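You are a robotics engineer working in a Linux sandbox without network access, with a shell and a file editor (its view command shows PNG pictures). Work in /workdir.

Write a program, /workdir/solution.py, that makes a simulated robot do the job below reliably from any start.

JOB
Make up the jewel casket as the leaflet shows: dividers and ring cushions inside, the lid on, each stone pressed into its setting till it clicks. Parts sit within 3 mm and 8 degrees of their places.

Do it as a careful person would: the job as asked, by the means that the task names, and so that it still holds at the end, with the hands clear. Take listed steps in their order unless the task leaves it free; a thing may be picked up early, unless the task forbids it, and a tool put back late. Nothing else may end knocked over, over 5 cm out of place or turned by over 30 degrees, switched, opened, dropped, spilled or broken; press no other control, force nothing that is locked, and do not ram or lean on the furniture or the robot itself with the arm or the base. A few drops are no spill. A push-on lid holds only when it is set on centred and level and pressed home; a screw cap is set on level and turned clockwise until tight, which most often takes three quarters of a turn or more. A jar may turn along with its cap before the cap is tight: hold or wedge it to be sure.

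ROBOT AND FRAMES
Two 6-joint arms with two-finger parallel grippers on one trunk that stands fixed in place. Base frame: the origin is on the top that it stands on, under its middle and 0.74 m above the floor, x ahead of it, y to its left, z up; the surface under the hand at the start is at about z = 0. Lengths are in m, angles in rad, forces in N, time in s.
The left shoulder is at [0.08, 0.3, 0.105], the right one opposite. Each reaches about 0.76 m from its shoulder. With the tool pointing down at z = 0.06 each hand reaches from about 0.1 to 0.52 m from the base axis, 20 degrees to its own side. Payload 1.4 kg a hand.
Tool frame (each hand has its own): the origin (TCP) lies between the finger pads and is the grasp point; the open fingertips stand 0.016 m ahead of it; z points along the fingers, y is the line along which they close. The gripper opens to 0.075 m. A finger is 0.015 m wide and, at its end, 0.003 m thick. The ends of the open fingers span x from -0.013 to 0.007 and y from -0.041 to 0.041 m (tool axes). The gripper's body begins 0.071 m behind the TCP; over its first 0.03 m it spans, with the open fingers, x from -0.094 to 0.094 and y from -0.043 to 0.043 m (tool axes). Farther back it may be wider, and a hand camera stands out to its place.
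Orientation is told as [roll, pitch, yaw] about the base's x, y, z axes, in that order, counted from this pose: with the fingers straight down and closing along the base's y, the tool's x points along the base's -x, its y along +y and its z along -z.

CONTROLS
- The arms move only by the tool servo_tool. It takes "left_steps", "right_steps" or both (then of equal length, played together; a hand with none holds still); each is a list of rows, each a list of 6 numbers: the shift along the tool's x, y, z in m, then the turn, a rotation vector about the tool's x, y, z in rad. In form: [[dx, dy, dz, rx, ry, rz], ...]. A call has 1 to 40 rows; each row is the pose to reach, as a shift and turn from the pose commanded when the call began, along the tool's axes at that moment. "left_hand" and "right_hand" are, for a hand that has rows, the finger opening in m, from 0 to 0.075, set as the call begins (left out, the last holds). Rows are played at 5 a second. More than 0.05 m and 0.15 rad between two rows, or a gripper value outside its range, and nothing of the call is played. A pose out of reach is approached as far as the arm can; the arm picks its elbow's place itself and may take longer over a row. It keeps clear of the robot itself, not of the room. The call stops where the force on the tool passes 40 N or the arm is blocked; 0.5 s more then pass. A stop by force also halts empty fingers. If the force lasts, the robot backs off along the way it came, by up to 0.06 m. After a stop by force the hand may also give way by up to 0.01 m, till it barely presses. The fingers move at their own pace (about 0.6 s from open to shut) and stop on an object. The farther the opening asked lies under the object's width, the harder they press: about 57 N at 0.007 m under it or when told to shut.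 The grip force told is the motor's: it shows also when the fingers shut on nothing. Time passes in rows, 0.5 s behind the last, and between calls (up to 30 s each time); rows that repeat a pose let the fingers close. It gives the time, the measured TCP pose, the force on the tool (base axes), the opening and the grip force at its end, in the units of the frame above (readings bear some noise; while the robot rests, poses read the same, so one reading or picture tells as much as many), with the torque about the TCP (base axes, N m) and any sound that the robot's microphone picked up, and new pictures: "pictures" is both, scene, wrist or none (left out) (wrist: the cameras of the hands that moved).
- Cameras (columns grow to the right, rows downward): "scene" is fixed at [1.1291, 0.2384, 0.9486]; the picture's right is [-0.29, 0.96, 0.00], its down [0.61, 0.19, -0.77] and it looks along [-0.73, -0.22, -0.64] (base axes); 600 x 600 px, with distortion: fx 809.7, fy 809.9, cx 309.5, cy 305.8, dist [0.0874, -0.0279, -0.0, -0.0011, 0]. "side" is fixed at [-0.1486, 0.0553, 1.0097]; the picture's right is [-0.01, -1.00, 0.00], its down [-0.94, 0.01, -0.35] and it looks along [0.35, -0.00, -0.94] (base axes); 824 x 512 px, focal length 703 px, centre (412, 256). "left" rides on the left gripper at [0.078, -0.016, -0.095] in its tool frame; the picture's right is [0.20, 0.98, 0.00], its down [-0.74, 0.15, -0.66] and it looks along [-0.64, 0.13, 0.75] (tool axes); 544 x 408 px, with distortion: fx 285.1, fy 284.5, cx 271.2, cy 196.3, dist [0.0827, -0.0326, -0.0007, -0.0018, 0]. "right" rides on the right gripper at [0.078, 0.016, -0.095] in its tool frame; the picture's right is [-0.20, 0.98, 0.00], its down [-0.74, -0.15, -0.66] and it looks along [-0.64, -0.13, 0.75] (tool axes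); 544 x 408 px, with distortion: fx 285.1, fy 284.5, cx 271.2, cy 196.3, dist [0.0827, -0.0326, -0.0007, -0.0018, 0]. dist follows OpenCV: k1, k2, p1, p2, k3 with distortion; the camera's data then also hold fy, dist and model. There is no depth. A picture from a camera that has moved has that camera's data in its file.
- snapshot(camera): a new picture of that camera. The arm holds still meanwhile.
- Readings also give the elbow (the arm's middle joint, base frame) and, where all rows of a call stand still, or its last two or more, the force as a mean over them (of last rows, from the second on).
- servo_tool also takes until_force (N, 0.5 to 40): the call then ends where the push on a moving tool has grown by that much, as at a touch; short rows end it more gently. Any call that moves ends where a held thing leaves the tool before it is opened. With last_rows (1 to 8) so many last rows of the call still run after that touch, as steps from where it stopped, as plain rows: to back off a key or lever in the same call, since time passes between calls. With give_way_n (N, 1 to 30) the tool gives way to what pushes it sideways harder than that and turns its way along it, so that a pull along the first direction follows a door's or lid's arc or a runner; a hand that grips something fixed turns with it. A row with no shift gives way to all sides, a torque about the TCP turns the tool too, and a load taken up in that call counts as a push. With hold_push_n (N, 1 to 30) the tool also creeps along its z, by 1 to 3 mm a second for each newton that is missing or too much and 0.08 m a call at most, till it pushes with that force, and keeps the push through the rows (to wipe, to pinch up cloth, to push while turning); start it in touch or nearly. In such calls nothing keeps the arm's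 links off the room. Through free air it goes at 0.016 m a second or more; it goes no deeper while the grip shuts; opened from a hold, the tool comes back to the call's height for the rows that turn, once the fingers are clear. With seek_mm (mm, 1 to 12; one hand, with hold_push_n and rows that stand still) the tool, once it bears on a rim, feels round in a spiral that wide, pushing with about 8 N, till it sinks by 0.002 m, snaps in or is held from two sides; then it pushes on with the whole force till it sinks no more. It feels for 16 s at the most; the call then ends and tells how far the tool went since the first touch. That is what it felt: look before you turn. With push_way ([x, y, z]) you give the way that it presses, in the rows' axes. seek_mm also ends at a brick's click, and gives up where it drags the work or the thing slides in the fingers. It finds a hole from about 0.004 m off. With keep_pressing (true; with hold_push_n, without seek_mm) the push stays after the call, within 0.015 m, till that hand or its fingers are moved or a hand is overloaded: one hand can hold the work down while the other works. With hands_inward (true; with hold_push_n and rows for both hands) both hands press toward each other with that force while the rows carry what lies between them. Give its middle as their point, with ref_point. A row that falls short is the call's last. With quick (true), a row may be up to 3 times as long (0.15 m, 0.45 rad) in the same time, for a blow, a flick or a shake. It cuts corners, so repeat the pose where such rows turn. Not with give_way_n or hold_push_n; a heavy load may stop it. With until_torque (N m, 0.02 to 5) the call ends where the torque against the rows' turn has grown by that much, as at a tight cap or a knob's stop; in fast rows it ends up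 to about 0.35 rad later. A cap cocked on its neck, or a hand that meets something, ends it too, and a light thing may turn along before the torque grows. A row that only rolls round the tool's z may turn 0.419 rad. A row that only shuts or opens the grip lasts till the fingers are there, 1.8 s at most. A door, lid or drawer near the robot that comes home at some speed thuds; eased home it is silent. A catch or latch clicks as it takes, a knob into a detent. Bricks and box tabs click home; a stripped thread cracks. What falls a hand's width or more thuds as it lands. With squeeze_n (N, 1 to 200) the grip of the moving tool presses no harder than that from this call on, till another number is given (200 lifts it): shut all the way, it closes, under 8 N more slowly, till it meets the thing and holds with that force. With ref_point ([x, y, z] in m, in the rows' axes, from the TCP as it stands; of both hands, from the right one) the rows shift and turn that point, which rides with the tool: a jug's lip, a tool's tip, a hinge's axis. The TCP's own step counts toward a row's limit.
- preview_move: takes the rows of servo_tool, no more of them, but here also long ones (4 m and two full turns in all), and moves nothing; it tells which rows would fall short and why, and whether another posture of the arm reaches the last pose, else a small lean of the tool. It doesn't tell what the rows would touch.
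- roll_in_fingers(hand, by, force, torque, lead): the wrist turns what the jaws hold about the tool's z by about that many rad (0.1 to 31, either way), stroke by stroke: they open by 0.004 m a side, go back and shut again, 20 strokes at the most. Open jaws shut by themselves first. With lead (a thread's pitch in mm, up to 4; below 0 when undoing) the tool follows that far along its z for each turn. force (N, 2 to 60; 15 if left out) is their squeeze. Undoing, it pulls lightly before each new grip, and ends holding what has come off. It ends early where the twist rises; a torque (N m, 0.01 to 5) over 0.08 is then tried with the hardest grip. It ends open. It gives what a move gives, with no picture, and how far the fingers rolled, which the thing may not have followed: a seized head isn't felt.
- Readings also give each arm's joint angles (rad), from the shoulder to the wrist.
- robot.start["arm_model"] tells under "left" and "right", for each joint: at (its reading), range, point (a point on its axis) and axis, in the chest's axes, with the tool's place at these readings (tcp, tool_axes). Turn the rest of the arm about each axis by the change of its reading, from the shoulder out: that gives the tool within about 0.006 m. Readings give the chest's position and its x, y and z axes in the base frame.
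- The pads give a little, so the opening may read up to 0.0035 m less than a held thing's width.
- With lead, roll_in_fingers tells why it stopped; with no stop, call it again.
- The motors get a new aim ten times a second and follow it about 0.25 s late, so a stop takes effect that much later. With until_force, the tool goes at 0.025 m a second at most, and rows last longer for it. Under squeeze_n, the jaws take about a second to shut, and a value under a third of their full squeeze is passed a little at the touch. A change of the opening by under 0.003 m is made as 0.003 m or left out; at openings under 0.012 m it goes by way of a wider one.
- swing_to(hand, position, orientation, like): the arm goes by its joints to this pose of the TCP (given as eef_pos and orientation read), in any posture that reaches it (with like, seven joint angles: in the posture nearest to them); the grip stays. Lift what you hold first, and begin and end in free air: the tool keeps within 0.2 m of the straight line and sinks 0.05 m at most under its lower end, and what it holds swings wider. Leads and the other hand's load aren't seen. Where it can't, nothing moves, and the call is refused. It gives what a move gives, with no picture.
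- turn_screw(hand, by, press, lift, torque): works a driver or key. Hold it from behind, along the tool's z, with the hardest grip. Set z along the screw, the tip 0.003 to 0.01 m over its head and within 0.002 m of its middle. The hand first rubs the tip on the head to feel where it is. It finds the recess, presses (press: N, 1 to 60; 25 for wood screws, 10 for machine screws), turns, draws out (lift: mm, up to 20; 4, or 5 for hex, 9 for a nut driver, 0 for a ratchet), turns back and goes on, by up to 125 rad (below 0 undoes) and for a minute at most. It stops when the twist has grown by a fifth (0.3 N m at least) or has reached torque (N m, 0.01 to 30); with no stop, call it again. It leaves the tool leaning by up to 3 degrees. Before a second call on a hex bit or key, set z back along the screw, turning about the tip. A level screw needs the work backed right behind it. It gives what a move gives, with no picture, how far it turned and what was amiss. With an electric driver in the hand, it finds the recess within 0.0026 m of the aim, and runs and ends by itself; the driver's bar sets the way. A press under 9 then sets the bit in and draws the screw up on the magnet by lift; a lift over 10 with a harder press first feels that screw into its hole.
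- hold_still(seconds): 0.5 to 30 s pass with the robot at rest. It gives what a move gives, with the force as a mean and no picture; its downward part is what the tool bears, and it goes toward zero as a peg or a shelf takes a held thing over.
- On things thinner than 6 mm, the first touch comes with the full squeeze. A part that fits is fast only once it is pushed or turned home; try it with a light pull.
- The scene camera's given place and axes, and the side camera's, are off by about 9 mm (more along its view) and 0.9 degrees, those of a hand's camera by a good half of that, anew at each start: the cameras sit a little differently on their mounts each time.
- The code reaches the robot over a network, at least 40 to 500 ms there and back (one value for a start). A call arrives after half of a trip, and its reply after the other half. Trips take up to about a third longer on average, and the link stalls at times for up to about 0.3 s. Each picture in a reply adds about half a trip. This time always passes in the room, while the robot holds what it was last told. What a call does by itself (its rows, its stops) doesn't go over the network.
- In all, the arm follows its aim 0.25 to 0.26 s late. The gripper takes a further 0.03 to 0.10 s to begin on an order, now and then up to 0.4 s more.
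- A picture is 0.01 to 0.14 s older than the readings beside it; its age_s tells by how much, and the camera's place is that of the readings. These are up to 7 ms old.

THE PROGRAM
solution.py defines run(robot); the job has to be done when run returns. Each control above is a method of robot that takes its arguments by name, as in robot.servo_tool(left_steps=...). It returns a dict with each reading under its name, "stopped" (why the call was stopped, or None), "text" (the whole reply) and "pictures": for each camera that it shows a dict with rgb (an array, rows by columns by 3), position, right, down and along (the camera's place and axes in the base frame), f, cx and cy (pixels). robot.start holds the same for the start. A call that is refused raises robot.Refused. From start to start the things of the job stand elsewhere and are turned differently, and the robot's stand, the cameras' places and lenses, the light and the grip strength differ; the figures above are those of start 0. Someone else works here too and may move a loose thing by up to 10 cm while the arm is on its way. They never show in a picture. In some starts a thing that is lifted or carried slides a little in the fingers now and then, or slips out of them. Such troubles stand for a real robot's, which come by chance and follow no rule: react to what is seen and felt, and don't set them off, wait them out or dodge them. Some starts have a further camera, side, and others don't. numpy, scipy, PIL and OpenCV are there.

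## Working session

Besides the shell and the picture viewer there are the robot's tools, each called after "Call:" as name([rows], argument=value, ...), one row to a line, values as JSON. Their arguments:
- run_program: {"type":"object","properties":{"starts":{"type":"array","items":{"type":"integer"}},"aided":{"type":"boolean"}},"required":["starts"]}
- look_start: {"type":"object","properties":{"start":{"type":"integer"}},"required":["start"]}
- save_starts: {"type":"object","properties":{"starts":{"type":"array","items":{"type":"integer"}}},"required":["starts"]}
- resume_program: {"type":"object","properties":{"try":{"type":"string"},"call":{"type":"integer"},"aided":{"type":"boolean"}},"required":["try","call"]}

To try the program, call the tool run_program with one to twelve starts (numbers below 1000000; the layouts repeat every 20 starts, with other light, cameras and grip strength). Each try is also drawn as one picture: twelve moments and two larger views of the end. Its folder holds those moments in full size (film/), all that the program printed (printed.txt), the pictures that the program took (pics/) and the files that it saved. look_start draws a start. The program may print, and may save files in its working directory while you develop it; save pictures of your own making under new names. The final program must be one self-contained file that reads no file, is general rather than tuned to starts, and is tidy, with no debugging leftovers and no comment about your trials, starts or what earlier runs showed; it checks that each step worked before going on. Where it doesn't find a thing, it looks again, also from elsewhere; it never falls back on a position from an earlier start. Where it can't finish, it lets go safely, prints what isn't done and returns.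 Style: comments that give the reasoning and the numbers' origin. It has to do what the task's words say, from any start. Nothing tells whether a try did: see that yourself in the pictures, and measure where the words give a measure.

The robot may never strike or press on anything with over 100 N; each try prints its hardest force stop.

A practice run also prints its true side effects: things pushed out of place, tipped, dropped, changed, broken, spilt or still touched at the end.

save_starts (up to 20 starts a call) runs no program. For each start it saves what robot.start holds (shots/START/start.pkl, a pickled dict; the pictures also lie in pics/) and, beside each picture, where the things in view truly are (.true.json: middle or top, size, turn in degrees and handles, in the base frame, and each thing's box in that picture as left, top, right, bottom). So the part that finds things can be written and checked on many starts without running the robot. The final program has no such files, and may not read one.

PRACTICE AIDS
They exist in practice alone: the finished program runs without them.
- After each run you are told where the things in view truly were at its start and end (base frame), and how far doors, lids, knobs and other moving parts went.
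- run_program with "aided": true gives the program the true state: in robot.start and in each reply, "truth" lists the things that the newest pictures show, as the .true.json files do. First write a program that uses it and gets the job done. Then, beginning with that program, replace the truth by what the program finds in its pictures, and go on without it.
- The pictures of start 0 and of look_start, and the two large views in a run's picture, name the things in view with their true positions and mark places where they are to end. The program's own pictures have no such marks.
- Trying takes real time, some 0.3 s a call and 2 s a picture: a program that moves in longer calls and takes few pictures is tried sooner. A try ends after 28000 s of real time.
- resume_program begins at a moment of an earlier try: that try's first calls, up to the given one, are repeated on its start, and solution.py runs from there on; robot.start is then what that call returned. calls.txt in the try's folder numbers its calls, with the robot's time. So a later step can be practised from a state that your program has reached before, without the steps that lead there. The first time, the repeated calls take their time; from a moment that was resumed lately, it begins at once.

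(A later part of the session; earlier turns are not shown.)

```bash
cd /workdir; cat src/20_vision.py src/25_blobs.py
```

```text
# ---------------------------------------------------------------- pictures

def log_ratio(rgb, first, second):
    """Colour ratios do not change with shade. The 6 keeps the grain of dark pixels small."""
    return np.log((rgb[..., first] + 6) / (rgb[..., second] + 6))


def redness(rgb):
    return log_ratio(rgb, 0, 1)


def blueness(rgb):
    return log_ratio(rgb, 2, 1)


def is_mat(rgb):
    return (redness(rgb) < 0.02) & (redness(rgb) > -0.3) & (np.abs(blueness(rgb) + 0.06) < 0.2)


# For each cue: a measure that drops from inside an outline to outside, the least drop that
# counts as an edge, and a test of the colours found inside and outside.
CUES = {
    'mat': (lambda c: -redness(c), 0.1, lambda i, o: is_mat(i) & (redness(o) > 0.1)),
    'wood': (redness, 0.1, lambda i, o: is_mat(o) & (redness(i) > 0.1)),
    'lining': (lambda c: -c[..., 0] / 100, 0.15, lambda i, o: blueness(i) > 0.1),
    'rib': (lambda c: log_ratio(c, 0, 2), 0.12, lambda i, o: blueness(o) > 0.05),
    'finger': (lambda c: -np.log(c.mean(-1) + 6), 0.2, lambda i, o: i.mean(-1) < 130),
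    'gold': (lambda c: -blueness(c) + redness(c) / 2, 0.1, lambda i, o: blueness(i) < -0.1),
    'divider': (lambda c: log_ratio(c, 0, 2), 0.15, lambda i, o: redness(i) > 0.15),
}


class View:
    """A picture from a hand's camera, with its lens and its pose in the bench frame."""

    def __init__(self, picture, gain):
        self.rgb = picture['rgb'].astype(np.float32) * gain.astype(np.float32)
        self.focal = np.array([picture['f'], picture.get('fy', picture['f'])])
        self.centre = np.array([picture['cx'], picture['cy']])
        self.dist = np.asarray(picture.get('dist', np.zeros(5)), float)
        self.camera = np.eye(4)
        self.blocked = np.zeros(self.rgb.shape[:2], np.uint8)
        self.blobs = {}  # by colour, filled when first asked for

    @property
    def eye(self):
        return self.camera[:3, 3]

    def project(self, points):
        """Pixels of points, by OpenCV's lens model. Points far outside the view stay outside."""
        local = (np.asarray(points, float) - self.eye) @ self.camera[:3, :3]
        xy = local[..., :2] / np.maximum(local[..., 2:], 1e-3)
        x, y = xy[..., 0], xy[..., 1]
        k1, k2, p1, p2 = self.dist[:4]
        r2 = np.minimum(x * x + y * y, 2.0)
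        radial = 1 + k1 * r2 + k2 * r2 * r2
        near = r2 < 2.0
        bent = np.stack([x * radial + near * (2 * p1 * x * y + p2 * (r2 + 2 * x * x)),
                         y * radial + near * (2 * p2 * x * y + p1 * (r2 + 2 * y * y))], -1)
        return np.clip(bent * self.focal + self.centre, -5000, 5000)

    def rays(self, pixels):
        """The directions in which the pixels look."""
        bent = ((np.asarray(pixels, float) - self.centre) / self.focal).reshape(-1, 1, 2)
        xy = cv2.undistortPoints(bent, np.eye(3), self.dist)[:, 0]
        return unit(np.c_[xy, np.ones(len(xy))] @ self.camera[:3, :3].T)

    def shows(self, pixels, border=4):
        """Which pixels lie in the picture and clear of the hand and of what it holds."""
        rows, columns = self.blocked.shape
        u, v = np.round(pixels[..., 0]).astype(int), np.round(pixels[..., 1]).astype(int)
        inside = (u >= border) & (u < columns - border) & (v >= border) & (v < rows - border)
        return inside & (self.blocked[np.clip(v, 0, rows - 1), np.clip(u, 0, columns - 1)] == 0)

    def without(self, shapes, margin=4):
        """The same view with some convex shapes blocked out, and a margin of pixels round them."""
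        other = copy.copy(self)
        other.blocked, other.blobs = self.blocked.copy(), {}
        for corners in shapes:
            hull = cv2.convexHull(np.round(self.project(corners)).astype(np.int32))
            cv2.fillConvexPoly(other.blocked, hull, 1)
            cv2.polylines(other.blocked, [hull], True, 1, 2 * margin)
        return other

    def sample(self, pixels):
        return cv2.remap(self.rgb, pixels.astype(np.float32), None, cv2.INTER_LINEAR,
                         borderMode=cv2.BORDER_REPLICATE)

    def plan(self, height, centre, half, step):
        """The picture laid on a level plane: colours, where they are valid, and their places."""
        xs, ys = (centre[k] + np.arange(-half[k], half[k], step) for k in (0, 1))
        points = np.stack([*np.meshgrid(xs, ys, indexing='ij'),
                           np.full((len(xs), len(ys)), height)], -1)
        pixels = self.project(points)
        return self.sample(pixels), self.shows(pixels), points


def outline(corners, eye, spacing):
    """Points along the outline of a convex solid, a given angle apart as seen from the eye,
    and the outline's direction at each."""
    rays = corners - eye
    axis = unit(rays.mean(0))
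    if (unit(rays) @ axis).min() < 0.2:  # a wide flat solid right under the eye
        axis = -UP
    across = unit(np.cross(axis, (0.36, 0.48, 0.8)))
    depth = np.maximum(rays @ axis, 1e-3)
    image = np.c_[rays @ across, rays @ np.cross(axis, across)] / depth[:, None]
    order = cv2.convexHull((image * 1000).astype(np.float32), returnPoints=False)[:, 0]
    start = corners[order]
    edge = np.roll(start, -1, 0) - start
    angle = np.linalg.norm(edge, axis=1) / np.linalg.norm(start + edge / 2 - eye, axis=1)
    travelled = np.r_[0, np.cumsum(angle)]
    marks = np.arange(spacing / 2, travelled[-1], spacing)
    k = np.searchsorted(travelled, marks) - 1
    return start[k] + edge[k] * ((marks - travelled[k]) / angle[k])[:, None], unit(edge[k])


def find_edges(view, cue, pixels, normals, reach):
    """How far along each normal the cue's edge lies, in pixels, and where one was found."""
    measure, least, plausible = CUES[cue]
    steps = np.arange(-reach - 3, reach + 3.01, 0.5)
    line = pixels[:, None] + normals[:, None] * steps[:, None]
    along = normals[:, None, ::-1] * (1, -1)
    colours = sum(view.sample(line + along * k) for k in (-1, 0, 1)) / 3
    kernel = np.array([[1, 2, 2, 1, 0, -1, -2, -2, -1]]) / 6
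    drop = cv2.filter2D(measure(colours).astype(np.float32), -1, kernel)[:, 6:-6]
    steps = steps[6:-6]
    best = (drop * (1 - 0.4 * (steps / (reach + 1)) ** 2)).argmax(1)
    index = np.arange(len(pixels))
    window = colours[index[:, None], best[:, None] + np.arange(13)]
    inner, outer = window[:, 1:4].mean(1), window[:, -4:-1].mean(1)
    # Blur mixes colours linearly, so the exact place is where their difference changes fastest.
    # Most of the common brightness is left out of it, since shadows lie along many edges.
    common = unit(unit(inner) + unit(outer))
    contrast = inner - outer - 0.7 * common * ((inner - outer) * common).sum(1, keepdims=True)
    slope = np.maximum(-np.diff((window * contrast[:, None]).sum(2)), 0) ** 2
    slope *= np.hanning(14)[1:-1]
    offset = steps[best] + slope @ (np.arange(12) - 5.5) / 2 / (slope.sum(1) + 1e-9)
    found = (drop[index, best] > least) & (best > 0) & (best < len(steps) - 1)
    return offset, found & plausible(inner, outer)


def match_outline(view, solids, place, reach, hidden=None):
    """Matches the outlines of solids at a place. Gives the model's points, the pixels and normals
    of the edges found for them, and how many points were looked for."""
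    eye = apply(inverse(place), view.eye)
    found, sought = [], 0
    for solid in solids:
        if solid.fine and reach > 4:
            continue
        size = np.ptp(solid.corners, axis=0).max()
        points, ways = outline(solid.corners, eye, (2.5 if size < 0.05 else 5) / view.focal[0])
        pixels = view.project(apply(place, points))
        keep = view.shows(pixels) & (np.linalg.norm(points - eye, axis=1) < solid.sight)
        if hidden is not None and keep.any():
            keep &= ~hidden(points, eye, solid)
        if not keep.any():
            continue
        points, ways, pixels = points[keep], ways[keep], pixels[keep]
        normals = unit(view.project(apply(place, points + ways * 1e-4)) - pixels)[:, ::-1] * (1, -1)
        inward = view.project(apply(place, points + (solid.corners.mean(0) - points) * 1e-3))
        normals *= -np.sign(((inward - pixels) * normals).sum(1, keepdims=True))
        offset, good = find_edges(view, solid.cue, pixels, normals, reach)
        good &= view.shows(pixels + normals * offset[:, None])
        found.append((points[good], (pixels + normals * offset[:, None])[good], normals[good]))
        sought += len(points)
    if not found:
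        return np.zeros((0, 3)), np.zeros((0, 2)), np.zeros((0, 2)), 0
    return (*(np.concatenate(column) for column in zip(*found)), sought)


class Fit:
    """The pose that lays the outlines of some solids on the edges in one or more views.

    The guess counts as a measurement with the given covariance. The search narrows from round
    to round (reaches, in pixels). With slack, each view may be off by about that distance.
    Results: place; information, what the edges alone tell of it; count, the number of points
    within a pixel of their edge; share, their part of all points looked for.
    """

    EDGE_NOISE = 0.8  # pixels; thrice the scatter, since neighbouring points err alike

    def __init__(self, views, solids, guess, covariance, reaches, hidden=None, slack=0.0):
        size = 6 + 3 * len(views)
        prior = np.eye(size) / max(slack, 1e-6) ** 2
        prior[:6, :6] = np.linalg.inv(covariance)
        self.place, shifts = guess, np.zeros((len(views), 3))
        for reach in reaches:
            matches = [match_outline(view, solids, pose(shift) @ self.place, reach, hidden)
                       for view, shift in zip(views, shifts)]
            for _ in range(3):
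                normal, gradient, errors = np.zeros((size, size)), np.zeros(size), []
                for k, (view, match) in enumerate(zip(views, matches)):
                    error, slope = self._linearise(view, pose(shifts[k]) @ self.place, *match[:3])
                    rows = np.zeros((len(error), size))
                    rows[:, :6] = slope
                    rows[:, 6 + 3 * k:9 + 3 * k] = slope[:, :3] @ self.place[:3, :3].T
                    weight = 1 / (1 + (error / (reach / 3)) ** 2) ** 2 / self.EDGE_NOISE ** 2
                    normal += rows.T @ (rows * weight[:, None])
                    gradient += rows.T @ (weight * error)
                    errors.append(error)
                state = np.r_[to_twist(inverse(guess) @ self.place), shifts.ravel()]
                step = -np.linalg.solve(normal + prior, gradient + prior @ state)
                self.place = self.place @ from_twist(step[:6])
                shifts = shifts + step[6:].reshape(-1, 3)
        errors = np.abs(np.concatenate(errors))
        self.shifts = shifts
        self.information = normal[:6, :6]
        self.covariance = np.linalg.inv(normal + prior)[:6, :6]
        self.sought = sum(match[3] for match in matches)
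        self.count = int((errors < 1).sum())
        self.share = self.count / max(self.sought, 1)
        self.quality = np.exp(-(errors / 0.7) ** 2).sum() / max(self.sought, 1)

    @staticmethod
    def _linearise(view, place, points, pixels, normals):
        """Each point's distance from its edge, and how that changes with a twist of the place."""
        world = apply(place, points)
        at = view.project(world)
        pull = np.stack([((view.project(world + 1e-5 * axis) - at) * normals).sum(1) / 1e-5
                         for axis in place[:3, :3].T], 1)
        return ((at - pixels) * normals).sum(1), np.c_[pull, np.cross(points, pull)]


def hidden_on_bench(points, eye, solid):
    """The casket hides what lies behind it; its ribs show only through its opening."""
    if solid.cue == 'rib':
        share = (RIM_TOP - points[:, 2:]) / (eye[2] - points[:, 2:])
        return (np.abs(points + (eye - points) * share)[:, :2] > (41 * MM, 63 * MM)).any(1)
    if solid.corners[:, 2].max() > RIM_TOP - 1.5 * MM:
        return np.zeros(len(points), bool)
    return CASKET_BOX.hides(points, eye)


def hidden_on_fingers(points, eye, solid):
    """Only the fingers' long edges and tips are outlines, not the joints between the solids."""
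    joints = np.array([z for z, _ in FINGER_SECTIONS[1:]]) * MM
    return (np.abs(points[:, 2:] - joints) < 1.5 * MM).any(1) | (points[:, 2] < -40 * MM)


def best_pattern_match(field, valid, pattern_at, yaws):
    """Slides turned patterns over a plan. Gives the best sum, its cell and its yaw."""
    field = np.where(valid, field, 0).astype(np.float32)
    best = (-np.inf, None, None)
    for yaw in yaws:
        score = cv2.filter2D(field, -1, pattern_at(yaw), borderType=cv2.BORDER_CONSTANT)
        cell = np.unravel_index(score.argmax(), score.shape)
        best = max(best, (float(score[cell]), cell, yaw), key=lambda entry: entry[0])
    return best


def turned_grid(half, step, yaw):
    """The cells of a square pattern, in the axes of a thing turned by yaw."""
    ticks = np.arange(-round(half / step), round(half / step) + 1) * step
    x, y = np.meshgrid(ticks, ticks, indexing='ij')
    return x * np.cos(yaw) + y * np.sin(yaw), y * np.cos(yaw) - x * np.sin(yaw)


def is_lining(rgb):
    return (blueness(rgb) > 0.22) & (redness(rgb) < 0.05) & (redness(rgb) > -0.45)


def spot_casket(view, centre):
    """Where the blue inside of the casket lies in a view: its pose and the share of it seen."""
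    step = 3 * MM
    colours, valid, points = view.plan(RIM_TOP, centre, (0.25, 0.45), step)

    def pattern(yaw):
        x, y = turned_grid(0.095, step, yaw)
        distance = np.maximum(np.abs(x) - 43 * MM, np.abs(y) - 65 * MM)
        return np.where(distance < 0, 1, np.where(distance < 15 * MM, -1, 0)).astype(np.float32)

    score, cell, yaw = best_pattern_match(is_lining(colours) - 0.3, valid, pattern,
                                          np.arange(-32, 33, 4) * DEG)
    x, y = turned_grid(0.095, step, yaw)
    inside = ((np.abs(x) < 43 * MM) & (np.abs(y) < 65 * MM)).astype(np.float32)
    blue = cv2.filter2D((is_lining(colours) & valid).astype(np.float32), -1, inside / inside.sum())
    return flat(*points[cell][:2], 0, yaw), blue[cell]


def spot_leaflet(views):
    """The pose of the leaflet's foot: a line of its width with wood before it and paper behind."""
    step, wood = 2 * MM, 0
    for view in views:
        colours, valid, points = view.plan(0, (0.19, 0), (0.07, 0.42), step)
        valid &= (length(points - view.eye) < 0.5) & ~CASKET_BOX.hides(points, view.eye)
        wood = wood + valid * np.clip((log_ratio(colours, 0, 2) - 0.28) / 0.12, -1, 1)

    def pattern(yaw):
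        x, y = turned_grid(0.235, step, yaw)
        paper = (x > 0) & (np.abs(y) < LEAFLET_HALF)
        return (np.where(paper, -1, 1) * (np.abs(x) < 8 * MM)).astype(np.float32)

    _, cell, yaw = best_pattern_match(wood, True, pattern, np.arange(-15, 15.1, 1) * DEG)
    return flat(*points[cell][:2], 0, yaw)


# ---------------------------------------------------------------- stones and cushions in pictures

# For each colour: its typical redness and blueness once the picture is balanced on the mat, the
# mix of the two that sets it off best from both mat and table, and a loose test that also takes in
# the sides that mirror the table or are pale with sheen.
COLOURS = {
    'turquoise': ((-0.8, 0.0), (-1, 0), lambda red, blue: (red < -0.25) & (blue < 0.25)),
    'lapis': ((-0.25, 0.75), (-1, 3), lambda red, blue: blue > 0.08 + np.maximum(-red, 0) / 2),
    'amethyst': ((0.38, 0.6), (2, 3), lambda red, blue: (blue > 0.08) & (red > 0)),
    'carnelian': ((0.76, -0.62), (5, -4), lambda red, blue: (red > 0.6) & (blue < -0.2)),
    'cushion': ((0.7, 0.05), (1, 1),
                lambda red, blue: (red + blue > 0.17) & (red > 0.12) & (np.abs(blue + 0.06) < 0.32)),
}


def chroma(rgb):
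    return np.stack([redness(rgb), blueness(rgb)], -1)


def colour_cue(mix):
    return lambda c: chroma(c) @ unit(np.array(mix)), 0.08, lambda inner, outer: True


CUES.update({name: colour_cue(mix) for name, (_, mix, _) in COLOURS.items()})


class Blob:
    """A patch of one colour, kept as the planes through the eye that touch it all round.
    The convex thing behind the patch touches each of these planes too."""

    WAYS = oval(1, 1, 36)

    def __init__(self, view, colour, pixels, vivid):
        self.view, self.eye = view, view.eye
        self.vivid = vivid  # whether its colour leaves no doubt; glare can bleach it
        self.fill = len(pixels) / (cv2.contourArea(cv2.convexHull(pixels.astype(np.int32))) + 1)
        # The outermost pixels in each direction are moved onto the exact edge.
        lead = pixels @ self.WAYS.T
        weight = np.exp(2 * (lead - lead.max(0)))
        rim = weight.T @ pixels / weight.sum(0)[:, None]
        rim += self.WAYS * (lead.max(0) - (rim * self.WAYS).sum(1))[:, None]
        offset, found = find_edges(view, colour, rim, self.WAYS, 2.5)
        rim += self.WAYS * np.where(found, offset, 0)[:, None]
        rays = view.rays(rim)
        self.ray = unit(rays.mean(0))
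        self.radius = length(rays - self.ray).mean()  # as an angle
        normals = unit(np.cross(rays, view.rays(rim + self.WAYS[:, ::-1] * (1, -1))))
        normals *= np.sign(((rays - self.ray) * normals).sum(1, keepdims=True))
        clear = found & view.shows(rim[:, None] + oval(1.5, 1.5, 4), 2).all(1)
        self.rays, self.normals = rays[clear], normals[clear]

    def before(self, obstacles, middle):
        """The blob without the planes where its patch ends at something that stands before it."""
        points = self.eye + self.rays * length(middle - self.eye)
        clear = np.ones(len(points), bool)
        for obstacle in obstacles:
            if obstacle.top > middle[2]:
                clear &= ~obstacle.hides(points, self.eye, 1.5 * MM)
        other = copy.copy(self)
        other.rays, other.normals = self.rays[clear], self.normals[clear]
        return other

    def at_height(self, height):
        return self.eye + self.ray * (height - self.eye[2]) / self.ray[2]

    def miss(self, point):
        """How far the patch's middle lies beside a point."""
        return length(np.cross(point - self.eye, self.ray))

    @property
    def whole(self):
        return len(self.normals) / len(self.WAYS)


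def find_blobs(view, colour):
    if colour in view.blobs:
        return view.blobs[colour]
    typical, _, test = COLOURS[colour]
    tints = chroma(cv2.GaussianBlur(view.rgb, (0, 0), 0.7))
    mask = (test(tints[..., 0], tints[..., 1]) & (view.blocked == 0)).astype(np.uint8)
    square = np.ones((3, 3), np.uint8)
    mask = cv2.morphologyEx(mask, cv2.MORPH_OPEN, square)
    count, labels = cv2.connectedComponents(cv2.dilate(mask, square))  # bridges the cushion's slit
    labels *= mask
    blobs = view.blobs[colour] = []
    for label in np.flatnonzero(np.bincount(labels.ravel(), minlength=count)[1:] >= 30) + 1:
        pixels = np.argwhere(labels == label)
        vivid = length(np.median(tints[tuple(pixels.T)], axis=0) - typical) < 0.38
        blobs.append(Blob(view, colour, pixels[:, ::-1].astype(float), vivid))
    return blobs


def crossing(blobs, near):
    """The point that best lies behind the middles of all blobs; along a single one, near decides."""
    across = np.array([np.eye(3) - np.outer(blob.ray, blob.ray) for blob in blobs])
    pull = sum(part @ (blob.eye - near) for part, blob in zip(across, blobs))
    return near + np.linalg.solve(across.sum(0) + 0.01 * np.eye(3), pull)


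def fit_blobs(corners, blobs, guesses, covariance, floors=None):
    """Moves a convex shape from each guess until it touches the planes of some blobs.

    Each guess also counts as a measurement, with the covariance of a shift of the shape's middle
    and of a turn about it, both along the bench's axes.
    Each patch may be swollen or shrunk by blur, and each view but the last, which is the one that
    the arm steers by, shifted by about 0.7 mm. Given the heights of some floors, the shape's
    lowest corner is drawn to the nearest one.
    Gives the poses and their costs (robust sums of squared errors, in standard deviations).
    """
    normals = np.vstack([blob.normals for blob in blobs])
    eyes = np.vstack([np.tile(blob.eye, (len(blob.normals), 1)) for blob in blobs])
    owner = np.repeat(np.eye(len(blobs)), [len(blob.normals) for blob in blobs], axis=0)
    pixel = np.linalg.norm(guesses[0][:3, 3] - eyes, axis=1) / 285
    nuisance = np.hstack([owner[:, :-1] * column[:, None] * 0.7 * MM for column in normals.T]
                         + [owner * pixel[:, None] / 3])
    # Glossy rims mirror what is behind them, so patches come out small: by half a pixel on top,
    # and by more, and less evenly, on the underside.
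    under = np.clip(0.3 - 2 * normals[:, 2], 0, 1)
    noise = (0.5 + 0.7 * under) * pixel
    heights = (normals * eyes).sum(1) + (0.5 + 0.6 * under) * pixel
    if floors is not None:  # one more plane, which no view's errors affect
        normals, noise, heights = np.vstack([normals, -UP]), np.r_[noise, 0.4 * MM], np.r_[heights, 0]
        nuisance = np.vstack([nuisance, np.zeros(nuisance.shape[1])])
    prior = np.eye(6 + nuisance.shape[1])
    prior[:6, :6] = np.linalg.inv(covariance)
    guesses = np.array(guesses)
    state, middle = np.zeros((len(guesses), len(prior))), corners.mean(0)
    for width in (8, 6, 4, 3, 2, 2, 2, 2, 2):
        places = pose(turn=state[:, 3:6]) @ guesses
        middles = apply(guesses, middle) + state[:, :3]
        places[:, :3, 3] += middles - apply(places, middle)
        arms = (corners - middle) @ places[:, :3, :3].swapaxes(1, 2)
        lead = normals @ arms.swapaxes(1, 2)
        # A softened maximum, so that the touching point glides along faces and does not jump.
        touch = np.exp((lead - lead.max(2, keepdims=True)) / (0.15 * MM))
        touch = touch @ arms / touch.sum(2, keepdims=True)
        error = lead.max(2) + middles @ normals.T - heights + state[:, 6:] @ nuisance.T
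        if floors is not None:
            gaps = error[:, -1:] + floors
            error[:, -1] = np.take_along_axis(gaps, np.abs(gaps).argmin(1)[:, None], 1)[:, 0]
        slope = np.concatenate([np.broadcast_to(normals, touch.shape), np.cross(touch, normals),
                                np.broadcast_to(nuisance, (len(state), *nuisance.shape))], 2)
        ratio = (error / noise / width) ** 2
        costs = width ** 2 * np.log1p(ratio).sum(1) + ((state @ prior) * state).sum(1)
        pull = (slope / (noise ** 2 * (1 + ratio))[..., None]).transpose(0, 2, 1)
        state -= np.linalg.solve(pull @ slope + prior,
                                 pull @ error[..., None] + (state @ prior)[..., None])[..., 0]
    return places, costs
```

```bash
cd /workdir; cat src/30_model.py; cat src/70_planner.py
```

```text
# ---------------------------------------------------------------- the arm's model

JOINTS = [0, 1, 3, 4, 5, 6]  # the readings list seven; the third does not exist on this arm
TOOL_DOWN = np.diag([-1.0, 1.0, -1.0])  # the tool's axes at roll, pitch and yaw 0


def tool_pose(position, yaw=0.0, pitch=0.0, roll=0.0):
    matrix = pose(position)
    matrix[:3, :3] = Rotation.from_euler('xyz', (roll, pitch, yaw)).as_matrix() @ TOOL_DOWN
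    return matrix


class Chain:
    """An arm's nominal kinematics in the base frame, from robot.start['arm_model']."""

    def __init__(self, model, chest):
        self.axes = unit(np.array(model['axis'], float)[JOINTS])
        self.points = np.array(model['point'], float)[JOINTS] + chest
        self.zero = np.array(model['at'], float)[JOINTS]
        self.limits = np.array(model['range'], float)[JOINTS]
        self.tool = pose(np.array(model['tcp']) + chest)
        self.tool[:3, :3] = Rotation.from_matrix(np.array(model['tool_axes']).T).as_matrix()

    def forward(self, angles):
        """The tool's pose, and each joint's axis and a point on it."""
        turns = pose(self.points, (angles - self.zero)[..., None] * self.axes) @ pose(-self.points)
        for k in range(1, 6):
            turns[..., k, :, :] = turns[..., k - 1, :, :] @ turns[..., k, :, :]
        axes = (turns[..., :3, :3] @ self.axes[..., None])[..., 0]
        points = (turns[..., :3, :3] @ self.points[..., None])[..., 0] + turns[..., :3, 3]
        return turns[..., 5, :, :] @ self.tool, axes, points

    def jacobian(self, angles):
        """The tool's pose, and how its shift and turn in the base frame follow each joint."""
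        tool, axes, points = self.forward(angles)
        shifts = np.cross(axes, tool[..., None, :3, 3] - points)
        return tool, np.concatenate([shifts, axes], -1).swapaxes(-1, -2)

    def solve(self, targets, seed=None):
        """Joint angles for tool poses, elbow up and whatever the limits, and which were found."""
        shape, targets = targets.shape[:-2], targets.reshape(-1, 4, 4)
        angles = self._seed(targets) if seed is None else np.tile(seed, (len(targets), 1))
        unsolved = np.arange(len(targets))
        for _ in range(20):
            tool, slope = self.jacobian(angles[unsolved])
            error = to_twist(targets[unsolved] @ inverse(tool))
            error[:, :3] = targets[unsolved, :3, 3] - tool[:, :3, 3]
            back = slope.swapaxes(1, 2)
            step = np.linalg.solve(back @ slope + 1e-5 * np.eye(6), back @ error[..., None])[..., 0]
            angles[unsolved] += step / np.maximum(np.abs(step).max(1, keepdims=True) / 0.4, 1)
            unsolved = unsolved[np.abs(error).max(1) > 1e-4]
            if not len(unsolved):
                break
        found = ~np.isin(np.arange(len(targets)), unsolved)
        return angles.reshape(shape + (6,)), found.reshape(shape)

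    def _seed(self, targets):
        """A half-bent arm that points at the wrist's place, with the hand rolled to suit."""
        wrist = apply(targets, (-0.044, 0, -0.2)) - self.points[0]
        bearing = np.arctan2(wrist[:, 1], wrist[:, 0])
        roll = (yaw_of(targets[:, :3, :3] @ TOOL_DOWN) - bearing + np.pi) % (2 * np.pi) - np.pi
        angles = np.tile([0, 0.3, 1.6, 1.2, np.pi / 2, 0], (len(targets), 1))
        angles[:, 0] = bearing * np.sign(self.axes[0, 2])
        angles[:, 5] = roll * np.sign(self.axes[5, 2])
        return angles

    def room(self, angles, skin, lens):
        """How far some points of the hand and its camera stay from the arm's own base plate,
        shoulder and upper arm. The robot ends a move where they would meet; the sizes are fitted
        to where preview_move says so, within about 6 mm."""
        tool, _, points = self.forward(angles)
        plate = self.points[0] * (1, 1, 0) + np.array([(0, -78, 22), (0, 78, 22)]) * MM
        shoulder, elbow = points[..., 1:2, :], points[..., 2:3, :]
        hand = apply(tool, np.vstack([skin, lens + np.array([4, 0, -15]) * MM]))
        thickness = np.r_[np.zeros(len(skin)), 19 * MM]
        return np.min([(distance_to_segment(hand, start, end) - thickness).min(-1) - radius * MM
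                       for start, end, radius in ((*plate, 45), (shoulder, shoulder, 50),
                                                  (shoulder, elbow, 34))], 0)

    def apart(self, angles):
        """How much further than needed wrist and TCP stay from the other arm's first axis. The
        robot ends a move at about 0.11 m from the upper arm that stands there."""
        tool, _, points = self.forward(angles)
        spots = np.concatenate([points[..., 3:, :], tool[..., None, :3, 3]], -2)
        return length(spots[..., :2] - self.points[0, :2] * (1, -1)).min(-1) - 0.13

    def load(self, angles):
        """The torque of the arm's own weight about each joint, from rough link masses in kg."""
        tool, axes, points = self.forward(angles)
        shoulder, elbow, pitch, yaw, roll = np.moveaxis(points, -2, 0)[1:]
        masses = [(1.15, (shoulder + elbow) / 2), (0.7, (elbow + pitch) / 2), (0.45, yaw),
                  (0.37, roll), (0.75, apply(tool, (-0.035, 0, -0.1)))]
        torque = np.zeros(np.shape(angles))
        for link, (mass, middle) in enumerate(masses, start=2):
            moment = np.cross(middle[..., None, :] - points[..., :link, :], -9.81 * mass * UP)
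            torque[..., :link] += (axes[..., :link, :] * moment).sum(-1)
        return torque


class Calibration:
    """A Kalman filter for where the hand truly is, given the joint readings.

    Its 28 states are errors of: the arm's base (a twist), the joints' zeros, the hand on its
    flange (a twist), the stiffness of four joints, and what else holds only near the present
    posture. The spreads and the two tables below come from fitting these states to views of
    the bench; they leave about 0.4 mm and 0.1 degrees.
    """

    BASE, ZEROS, FLANGE, FLEX, LOCAL = (slice(0, 6), slice(6, 12), slice(12, 18), slice(18, 22),
                                        slice(22, 28))
    FLEX_PER_NM = np.array([0, 0.07, 0.06, 0.48, 0.28, 0]) * DEG
    BACKLASH = np.array([0.1, 0.02, 0.01, 0.02, 0.05, 0.06]) * DEG
    LOCAL_SPREAD = np.array([0.08, 0.06, 0.08, 0.12, 0.12, 0.15]) * DEG

    def __init__(self, chain):
        self.chain = chain
        self.base = np.eye(4)
        self.state = np.zeros(28)
        self.covariance = np.diag(np.r_[
            np.array([30, 30, 5]) * MM, np.array([0.3, 0.7, 6]) * DEG,
            np.array([0.6, 0.9, 0.9, 2.5, 2.0, 2.2]) * DEG,
            np.array([0.6, 0.8, 1.0]) * MM, np.full(3, 0.3 * DEG),
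            np.array([0.04, 0.1, 0.2, 0.25]) * DEG, self.LOCAL_SPREAD] ** 2)
        self.sense = np.zeros(6)  # the side of its backlash that each joint last drove on

    def travel(self, change):
        """The further the joints have turned, the less of the local errors still holds."""
        self.sense = np.clip(self.sense + change / 0.003, -1, 1)
        keep = np.ones(28)
        keep[self.LOCAL] = np.exp(-np.linalg.norm(change) / 0.8 - 0.01)
        self.state *= keep
        self.covariance *= np.outer(keep, keep)
        self.covariance[self.LOCAL, self.LOCAL] += np.diag(
            (1 - keep[self.LOCAL] ** 2) * self.LOCAL_SPREAD ** 2)

    def _joint_errors(self, angles):
        flex = self.FLEX_PER_NM + np.r_[0, self.state[self.FLEX], 0]
        return (self.state[self.ZEROS] + self.state[self.LOCAL] - self.BACKLASH * self.sense
                + flex * self.chain.load(angles))

    def ends(self):
        return self.base @ from_twist(self.state[self.BASE]), from_twist(self.state[self.FLANGE])

    def tool(self, angles):
        """The true pose of the tool in the bench frame at these readings."""
        base, flange = self.ends()
        return base @ self.chain.forward(angles + self._joint_errors(angles))[0] @ flange

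    def limits(self):
        """The lowest and the highest readings. The stated range binds both the readings, which
        the robot will not command beyond it, and the true angles, which meet a stop there."""
        low, high = self.chain.limits.T
        return low - np.minimum(self.state[self.ZEROS], 0), high - np.maximum(self.state[self.ZEROS], 0)

    def margin(self, angles):
        low, high = self.limits()
        return np.minimum(angles - low, high - angles).min(-1)

    def angles_for(self, targets, seed=None):
        """The readings at which the tool truly has these poses, and how far the joints then are
        from their ends (-1 for a pose that is too far away)."""
        base, flange = self.ends()
        angles, found = self.chain.solve(inverse(base) @ targets @ inverse(flange), seed)
        angles = angles - self._joint_errors(angles - self.state[self.ZEROS])
        return angles, np.where(found, self.margin(angles), -1.0)

    def _slope(self, angles):
        """How each state moves the hand, as a twist in the bench frame."""
        base, _ = self.ends()
        tool, axes, points = self.chain.forward(angles + self._joint_errors(angles))
        joints = carry_twist(base) @ np.r_[np.cross(points, axes).T, axes.T]
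        return np.hstack([carry_twist(base), joints, carry_twist(base @ tool),
                          (joints * self.chain.load(angles))[:, 1:5], joints])

    def doubt(self, angles):
        """The covariance of the hand's pose, as a twist in the bench frame."""
        slope = self._slope(angles)
        return slope @ self.covariance @ slope.T

    def correct(self, angles, fit):
        """Takes in a fit of the bench that was made with the doubt above as its covariance.

        Where the bench seems shifted one way, the hand is off the other way. The fit has
        already weighed the picture against the prediction, so its result is passed on to the
        states in full.
        """
        slope = self._slope(angles)
        doubt = slope @ self.covariance @ slope.T
        gain = self.covariance @ slope.T @ np.linalg.inv(doubt)
        self.state -= gain @ to_twist(fit.place)
        self.covariance -= gain @ (doubt - fit.covariance) @ gain.T


# ---------------------------------------------------------------- choosing grips and places

MOST_LEAN = 43 * DEG  # beyond it, the gripper's body reaches as low as the fingertips
SPARES = np.array([16, 7.5, 4.2]) * MM  # how much wider than a part the fingers open, by the room
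RELEASE = 6 * MM  # how much wider they open to let go
HOVER = 30 * MM  # the height over a part or a seat from which the hand takes its aim

Pick = collections.namedtuple('Pick', 'score arm tool width gap direct lean')
Put = collections.namedtuple('Put', 'tool seat turn')


def lean_in(hold):
    """The angle between the fingers and the upright of the part that they hold."""
    return np.arccos(np.clip(-hold[..., 2, 2], -1, 1))


def release_height(kind, hold):
    """How high over its seat a part is let go. The fingers find no room beside a cushion, so
    they stay 2 mm over the dividers, and it falls the rest of the way."""
    tips = apply(inverse(hold), [(7 * MM, 0, FINGERTIP), (-5 * MM, 0, FINGERTIP)])[..., 2].min(-1)
    return (LONG_DIVIDER.size[2] + 2 * MM - tips) * (kind is CUSHION)


class Planner:
    """Chooses the arm, the grip and the place. A part that one grip cannot bring home, because it
    lies on its side or out of one arm's reach, is set down on the mat on its way."""

    def __init__(self, bench):
        self.bench = bench

    @staticmethod
    def rate(arm, tools, gap, lead, obstacles):
        """Rates tool poses up to 1, by the room that the joints and the hand have left, and as
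        -inf where they have too little, there or a lead higher up. Below 0 are the last resorts:
        a pose may seem to lack room toward the robot, which is only estimated, and a finger that
        grazes something by a millimetre mostly slides past it."""
        scores = np.full(len(tools), -np.inf)
        index = np.flatnonzero(tools[:, 2, 2] < -np.cos(MOST_LEAN))
        if len(index):
            margins, room = np.minimum(*(arm.reach(raised(tools[index], up), gap)[1:] for up in (0, lead)))
            usable = (margins > LIMIT_MARGIN) & (room > -8 * MM)
            index, margins, room = index[usable], margins[usable], room[usable]
        if len(index):
            hand = arm.hand(gap)
            tips = apply(tools[index], (0, 0, FINGERTIP))[:, 2].min()
            # Heights are known best, so the fingertips may come closer to what lies below them.
            below = clearance(tools[index], hand, [o for o in obstacles if o.top < tips], 2 * MM)
            beside = clearance(tools[index], hand, [o for o in obstacles if o.top >= tips], 8 * MM)
            quality = np.min([margins / 0.15, np.minimum(below / (2 * MM) + 0.2, 1),
                              np.interp(beside / MM, (-1, 0.8, 8), (-5, 0.1, 1), -np.inf),
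                              np.interp(room / MM, (-8, 8, 28), (-1, 0.45, 1))], 0)
            scores[index] = np.where(below > 0.8 * MM, quality, -np.inf)
        return scores

    def _rate_puts(self, arm, part, holds, widths):
        """Tool poses and their scores for each hold, free seat and turn of the part."""
        kind, bench = part.kind, self.bench
        seats = bench.free_seats(kind)
        goals = np.array([bench.seat_pose(kind, seat) for seat in seats])[:, None] @ kind.turns
        holds = holds[:, None, None]
        tools = raised(goals @ inverse(holds), release_height(kind, holds))
        scores = self.rate(arm, tools.reshape(-1, 4, 4), max(widths) + RELEASE, kind.lead,
                           bench.obstacles(part)).reshape(tools.shape[:3])
        scores[scores < -1] = -np.inf
        # The lid's pinch is weak against twisting, and the others' against a push from aside.
        scores[lean_in(holds[:, 0, 0]) > 25 * DEG] = -np.inf
        # Stretched out, the arm moves in jerks of some millimetres.
        scores -= 4 * np.maximum(length((tools[..., :3, 3] - arm.foot)[..., :2]) - 0.38, 0)
        return tools, scores, seats

    def put(self, arm, part):
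        """The best way to a seat with the part held as it is, or None."""
        if abs(part.hold[1, 2]) > np.sin(6 * DEG):
            return None
        tools, scores, seats = self._rate_puts(arm, part, part.hold[None], [arm.gap + MM])
        seat, turn = np.unravel_index(scores.argmax(), scores.shape[1:])
        if not np.isfinite(scores.max()):
            return None
        return Put(tools[0, seat, turn], seats[seat], part.kind.turns[turn])

    def prospects(self, part):
        """For each arm and grip, the score of the best way to a seat."""
        grips = part.kind.grips
        fine = [k for k, grip_ in enumerate(grips) if not grip_.rough and lean_in(grip_.pose) < 25 * DEG]
        holds = inverse(np.array([grips[k].pose for k in fine]))
        prospects = {arm: np.full(len(grips), -np.inf) for arm in self.bench.arms}
        for arm in self.bench.arms:
            scores = self._rate_puts(arm, part, holds, [grips[k].width for k in fine])[1]
            prospects[arm][fine] = scores.max((1, 2))
        return prospects

    def pick(self, part, prospects, place=None, shunned=()):
        """The best way to take a part where it lies or would lie, or None. Ways like the shunned
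        picks, which have failed, come last."""
        kind, obstacles = part.kind, self.bench.obstacles(part)
        place = part.place if place is None else place
        poses, widths, _, faults = (np.array(column) for column in zip(*kind.grips))
        picks = []
        for arm, spare, width in itertools.product(self.bench.arms, SPARES, set(widths)):
            if length(place[:3, 3] - arm.foot) > 0.62:
                continue
            own = np.tile(np.flatnonzero(widths == width), len(kind.turns))
            tools = place @ np.repeat(kind.turns, (widths == width).sum(), 0) @ poses[own]
            scores = self.rate(arm, tools, width + spare, 12 * MM, obstacles)
            direct = np.isfinite(prospects[arm][own])
            scores = np.where(direct, np.minimum(scores, prospects[arm][own]) + 3, scores)
            scores -= faults[own] + 0.3 * (spare < SPARES).sum()
            scores -= 0.12 * np.minimum(angle_between(arm.tool, tools), 1)  # saves turning about
            for failed in shunned:
                scores -= 2 * (failed.arm is arm) * (angle_between(failed.tool, tools) < 20 * DEG)
            picks += [Pick(scores[k], arm, tools[k], width, width + spare, direct[k], lean_in(poses[own[k]]))
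                      for k in np.argsort(-scores)[:25] if np.isfinite(scores[k])]
        return self._best_allowed(picks)

    @staticmethod
    def _best_allowed(picks):
        """The best pick, once those that the robot would cut short are marked down, or None."""
        best = None
        for pick in sorted(picks, key=lambda pick: -pick.score)[:60]:
            if best and best.score >= pick.score:
                break
            score = pick.score + np.interp(pick.arm.room_at(pick.tool, pick.gap) / MM, (-3, 3), (-8, 0), -np.inf)
            if score > (best.score if best else -np.inf):
                best = pick._replace(score=score)
        return best

    def _free_spots(self, part, arms):
        """Places on the mat with room for a part, those that both arms reach easily first."""
        spots = np.array(list(itertools.product(np.arange(-0.1, 0.101, 0.02),
                                                np.arange(-0.28, 0.281, 0.02), [MAT_TOP + 5 * MM])))
        reach = length(part.kind.size[:2])
        room = np.min([obstacle.distance(spots) for obstacle in self.bench.obstacles(part)
                       if obstacle.top > MAT_TOP + MM], 0) - reach
        inside = (MAT_HALF - np.abs(spots[:, :2])).min(1) - reach
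        strain = np.max([np.abs(length(spots - arm.foot) - 0.28) for arm in arms], 0)
        order = np.argsort(strain - 2 * np.minimum(room, 0.04))
        return [spots[k] * (1, 1, 0) for k in order if room[k] > 8 * MM and inside[k] > 0]

    def stop(self, arm, part):
        """The tool pose at which to set the held part down so that its next grip is a better one.

        Let go with up to 32 degrees of tilt, a stone or cushion falls on its foot (it tips over at
        about 45). If the hand cannot lean far enough for that, the part is laid on its side.
        """
        kind, prospects = part.kind, self.prospects(part)
        finishers = [other for other in self.bench.arms if np.isfinite(prospects[other]).any()]
        pitches = np.arange(-42, 43, 3) * DEG
        tilts = tilt_of(np.array([tool_pose((0, 0, 0), 0, pitch) for pitch in pitches]) @ part.hold)
        costs = np.where(tilts < (32 if len(kind.rests) > 1 else 6) * DEG, tilts,
                         1 + np.abs(tilts - 90 * DEG) if len(kind.rests) > 1 else np.inf)
        turned = np.array([[tool_pose((0, 0, 0), yaw, pitch) for pitch in pitches]
                           for yaw in np.arange(0, 360, 20) * DEG]).reshape(-1, 4, 4)
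        costs, held = np.tile(costs, len(turned) // len(pitches)), turned @ part.hold
        shifts = -apply(held, kind.middle)
        shifts[:, 2] = MAT_TOP - apply(held, kind.corners)[..., 2].min(1)
        helper = arm if arm in finishers or not finishers else finishers[0]
        options, obstacles = [], self.bench.obstacles(part)
        for spot in self._free_spots(part, [arm, helper])[:40:2]:
            tools = pose(spot + shifts) @ turned
            scores = self.rate(arm, tools, arm.gap + RELEASE + MM, 8 * MM, obstacles) / 6 - costs
            for k in np.argsort(-scores)[:12:3]:
                if not np.isfinite(scores[k]):
                    break
                lying = tools[k] @ part.hold
                upright = costs[k] < 1
                rest = flat(*spot[:2], MAT_TOP, yaw_of(lying)) if upright else lying
                pick = self.pick(part, prospects, rest)
                if pick:
                    good = pick.direct if upright else pick.lean < 66 * DEG
                    options.append((scores[k] + good + 0.2 * min(pick.score - 3 * pick.direct, 0.5), tools[k]))
                    if good and upright and pick.score > 3.3 and scores[k] + costs.min() > -0.25:
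                        return tools[k]
            if len(options) >= 24:
                break
        return max(options, key=lambda option: option[0])[1] if options else None

    def touch(self, arm, part, gap):
        """The tool pose that sets the fingertips on the middle of a seated part's top. On a divider
        they stand beside the crossing, and crosswise, since they would slide off its edge."""
        top, along = apply(part.place, UP * part.kind.size[2]), part.place[:3, 0] * (part.kind in DIVIDERS)
        tools = np.array([tool_pose(top + along * side * MM, yaw, pitch) for side in (-11, 11)
                          for yaw in np.arange(0, 360, 15) * DEG for pitch in np.arange(-24, 25, 6) * DEG])
        tools = pose(tools[:, :3, 3] - apply(tools, (MM, 0, FINGERTIP))) @ tools
        tools = raised(tools, top[2] - apply(tools, arm.hand(gap))[..., 2].min(1))
        others = [thing for thing in self.bench.obstacles(part) if thing.top > top[2] + 4 * MM]
        scores = (self.rate(arm, tools, gap, 12 * MM, others) - 3 * lean_in(tools)
                  + 2 * np.minimum(np.abs(tools[:, :3, 1] @ along), 0.75)
                  - angle_between(arm.tool, tools) / 4 - 5 * length(tools[:, :3, 3] - arm.tool[:3, 3]))
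        if not np.isfinite(scores.max()):
            raise Trouble('the fingers cannot get at its top')
        return tools[scores.argmax()]

    def side_view(self, arm, part, eyes, elevation=33 * DEG):
        """A tool pose from which the camera sees a part close, from low down, and from another side
        than the given eyes do. Outlines from two sides tell how the part lies."""
        obstacles, others = self.bench.obstacles(), self.bench.obstacles(part)
        tools = np.array([pose(part.middle, UP * yaw) @ tool_pose((-back, 0, height), 0, pitch)
                          for yaw in np.arange(0, 360, 20) * DEG for back in (0, 0.03)
                          for height in (0.04, 0.06, 0.085)
                          for pitch in np.array([-34, -20, 0, 20]) * DEG])
        scores = self.rate(arm, tools, WIDE_OPEN, 0, obstacles)
        scores[clearance(tools, arm.hand(), obstacles) < 0.012] = -np.inf
        view = arm.blank_view()
        for k in np.flatnonzero(np.isfinite(scores)):
            view.camera = tools[k] @ arm.mount
            sight = view.eye - part.middle
            apart = min([length(unit(sight) - unit(eye - part.middle)) for eye in eyes] + [0.85])
            scores[k] = (scores[k] / 2 + apart - abs(np.arcsin(unit(sight)[2]) - elevation)
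                         - 3 * length(sight) + 2 * part.share_in_sight(view, others))
        if not np.isfinite(scores.max()):
            raise Trouble(f'no camera gets near the {part.kind.name}')
        return tools[scores.argmax()]
```

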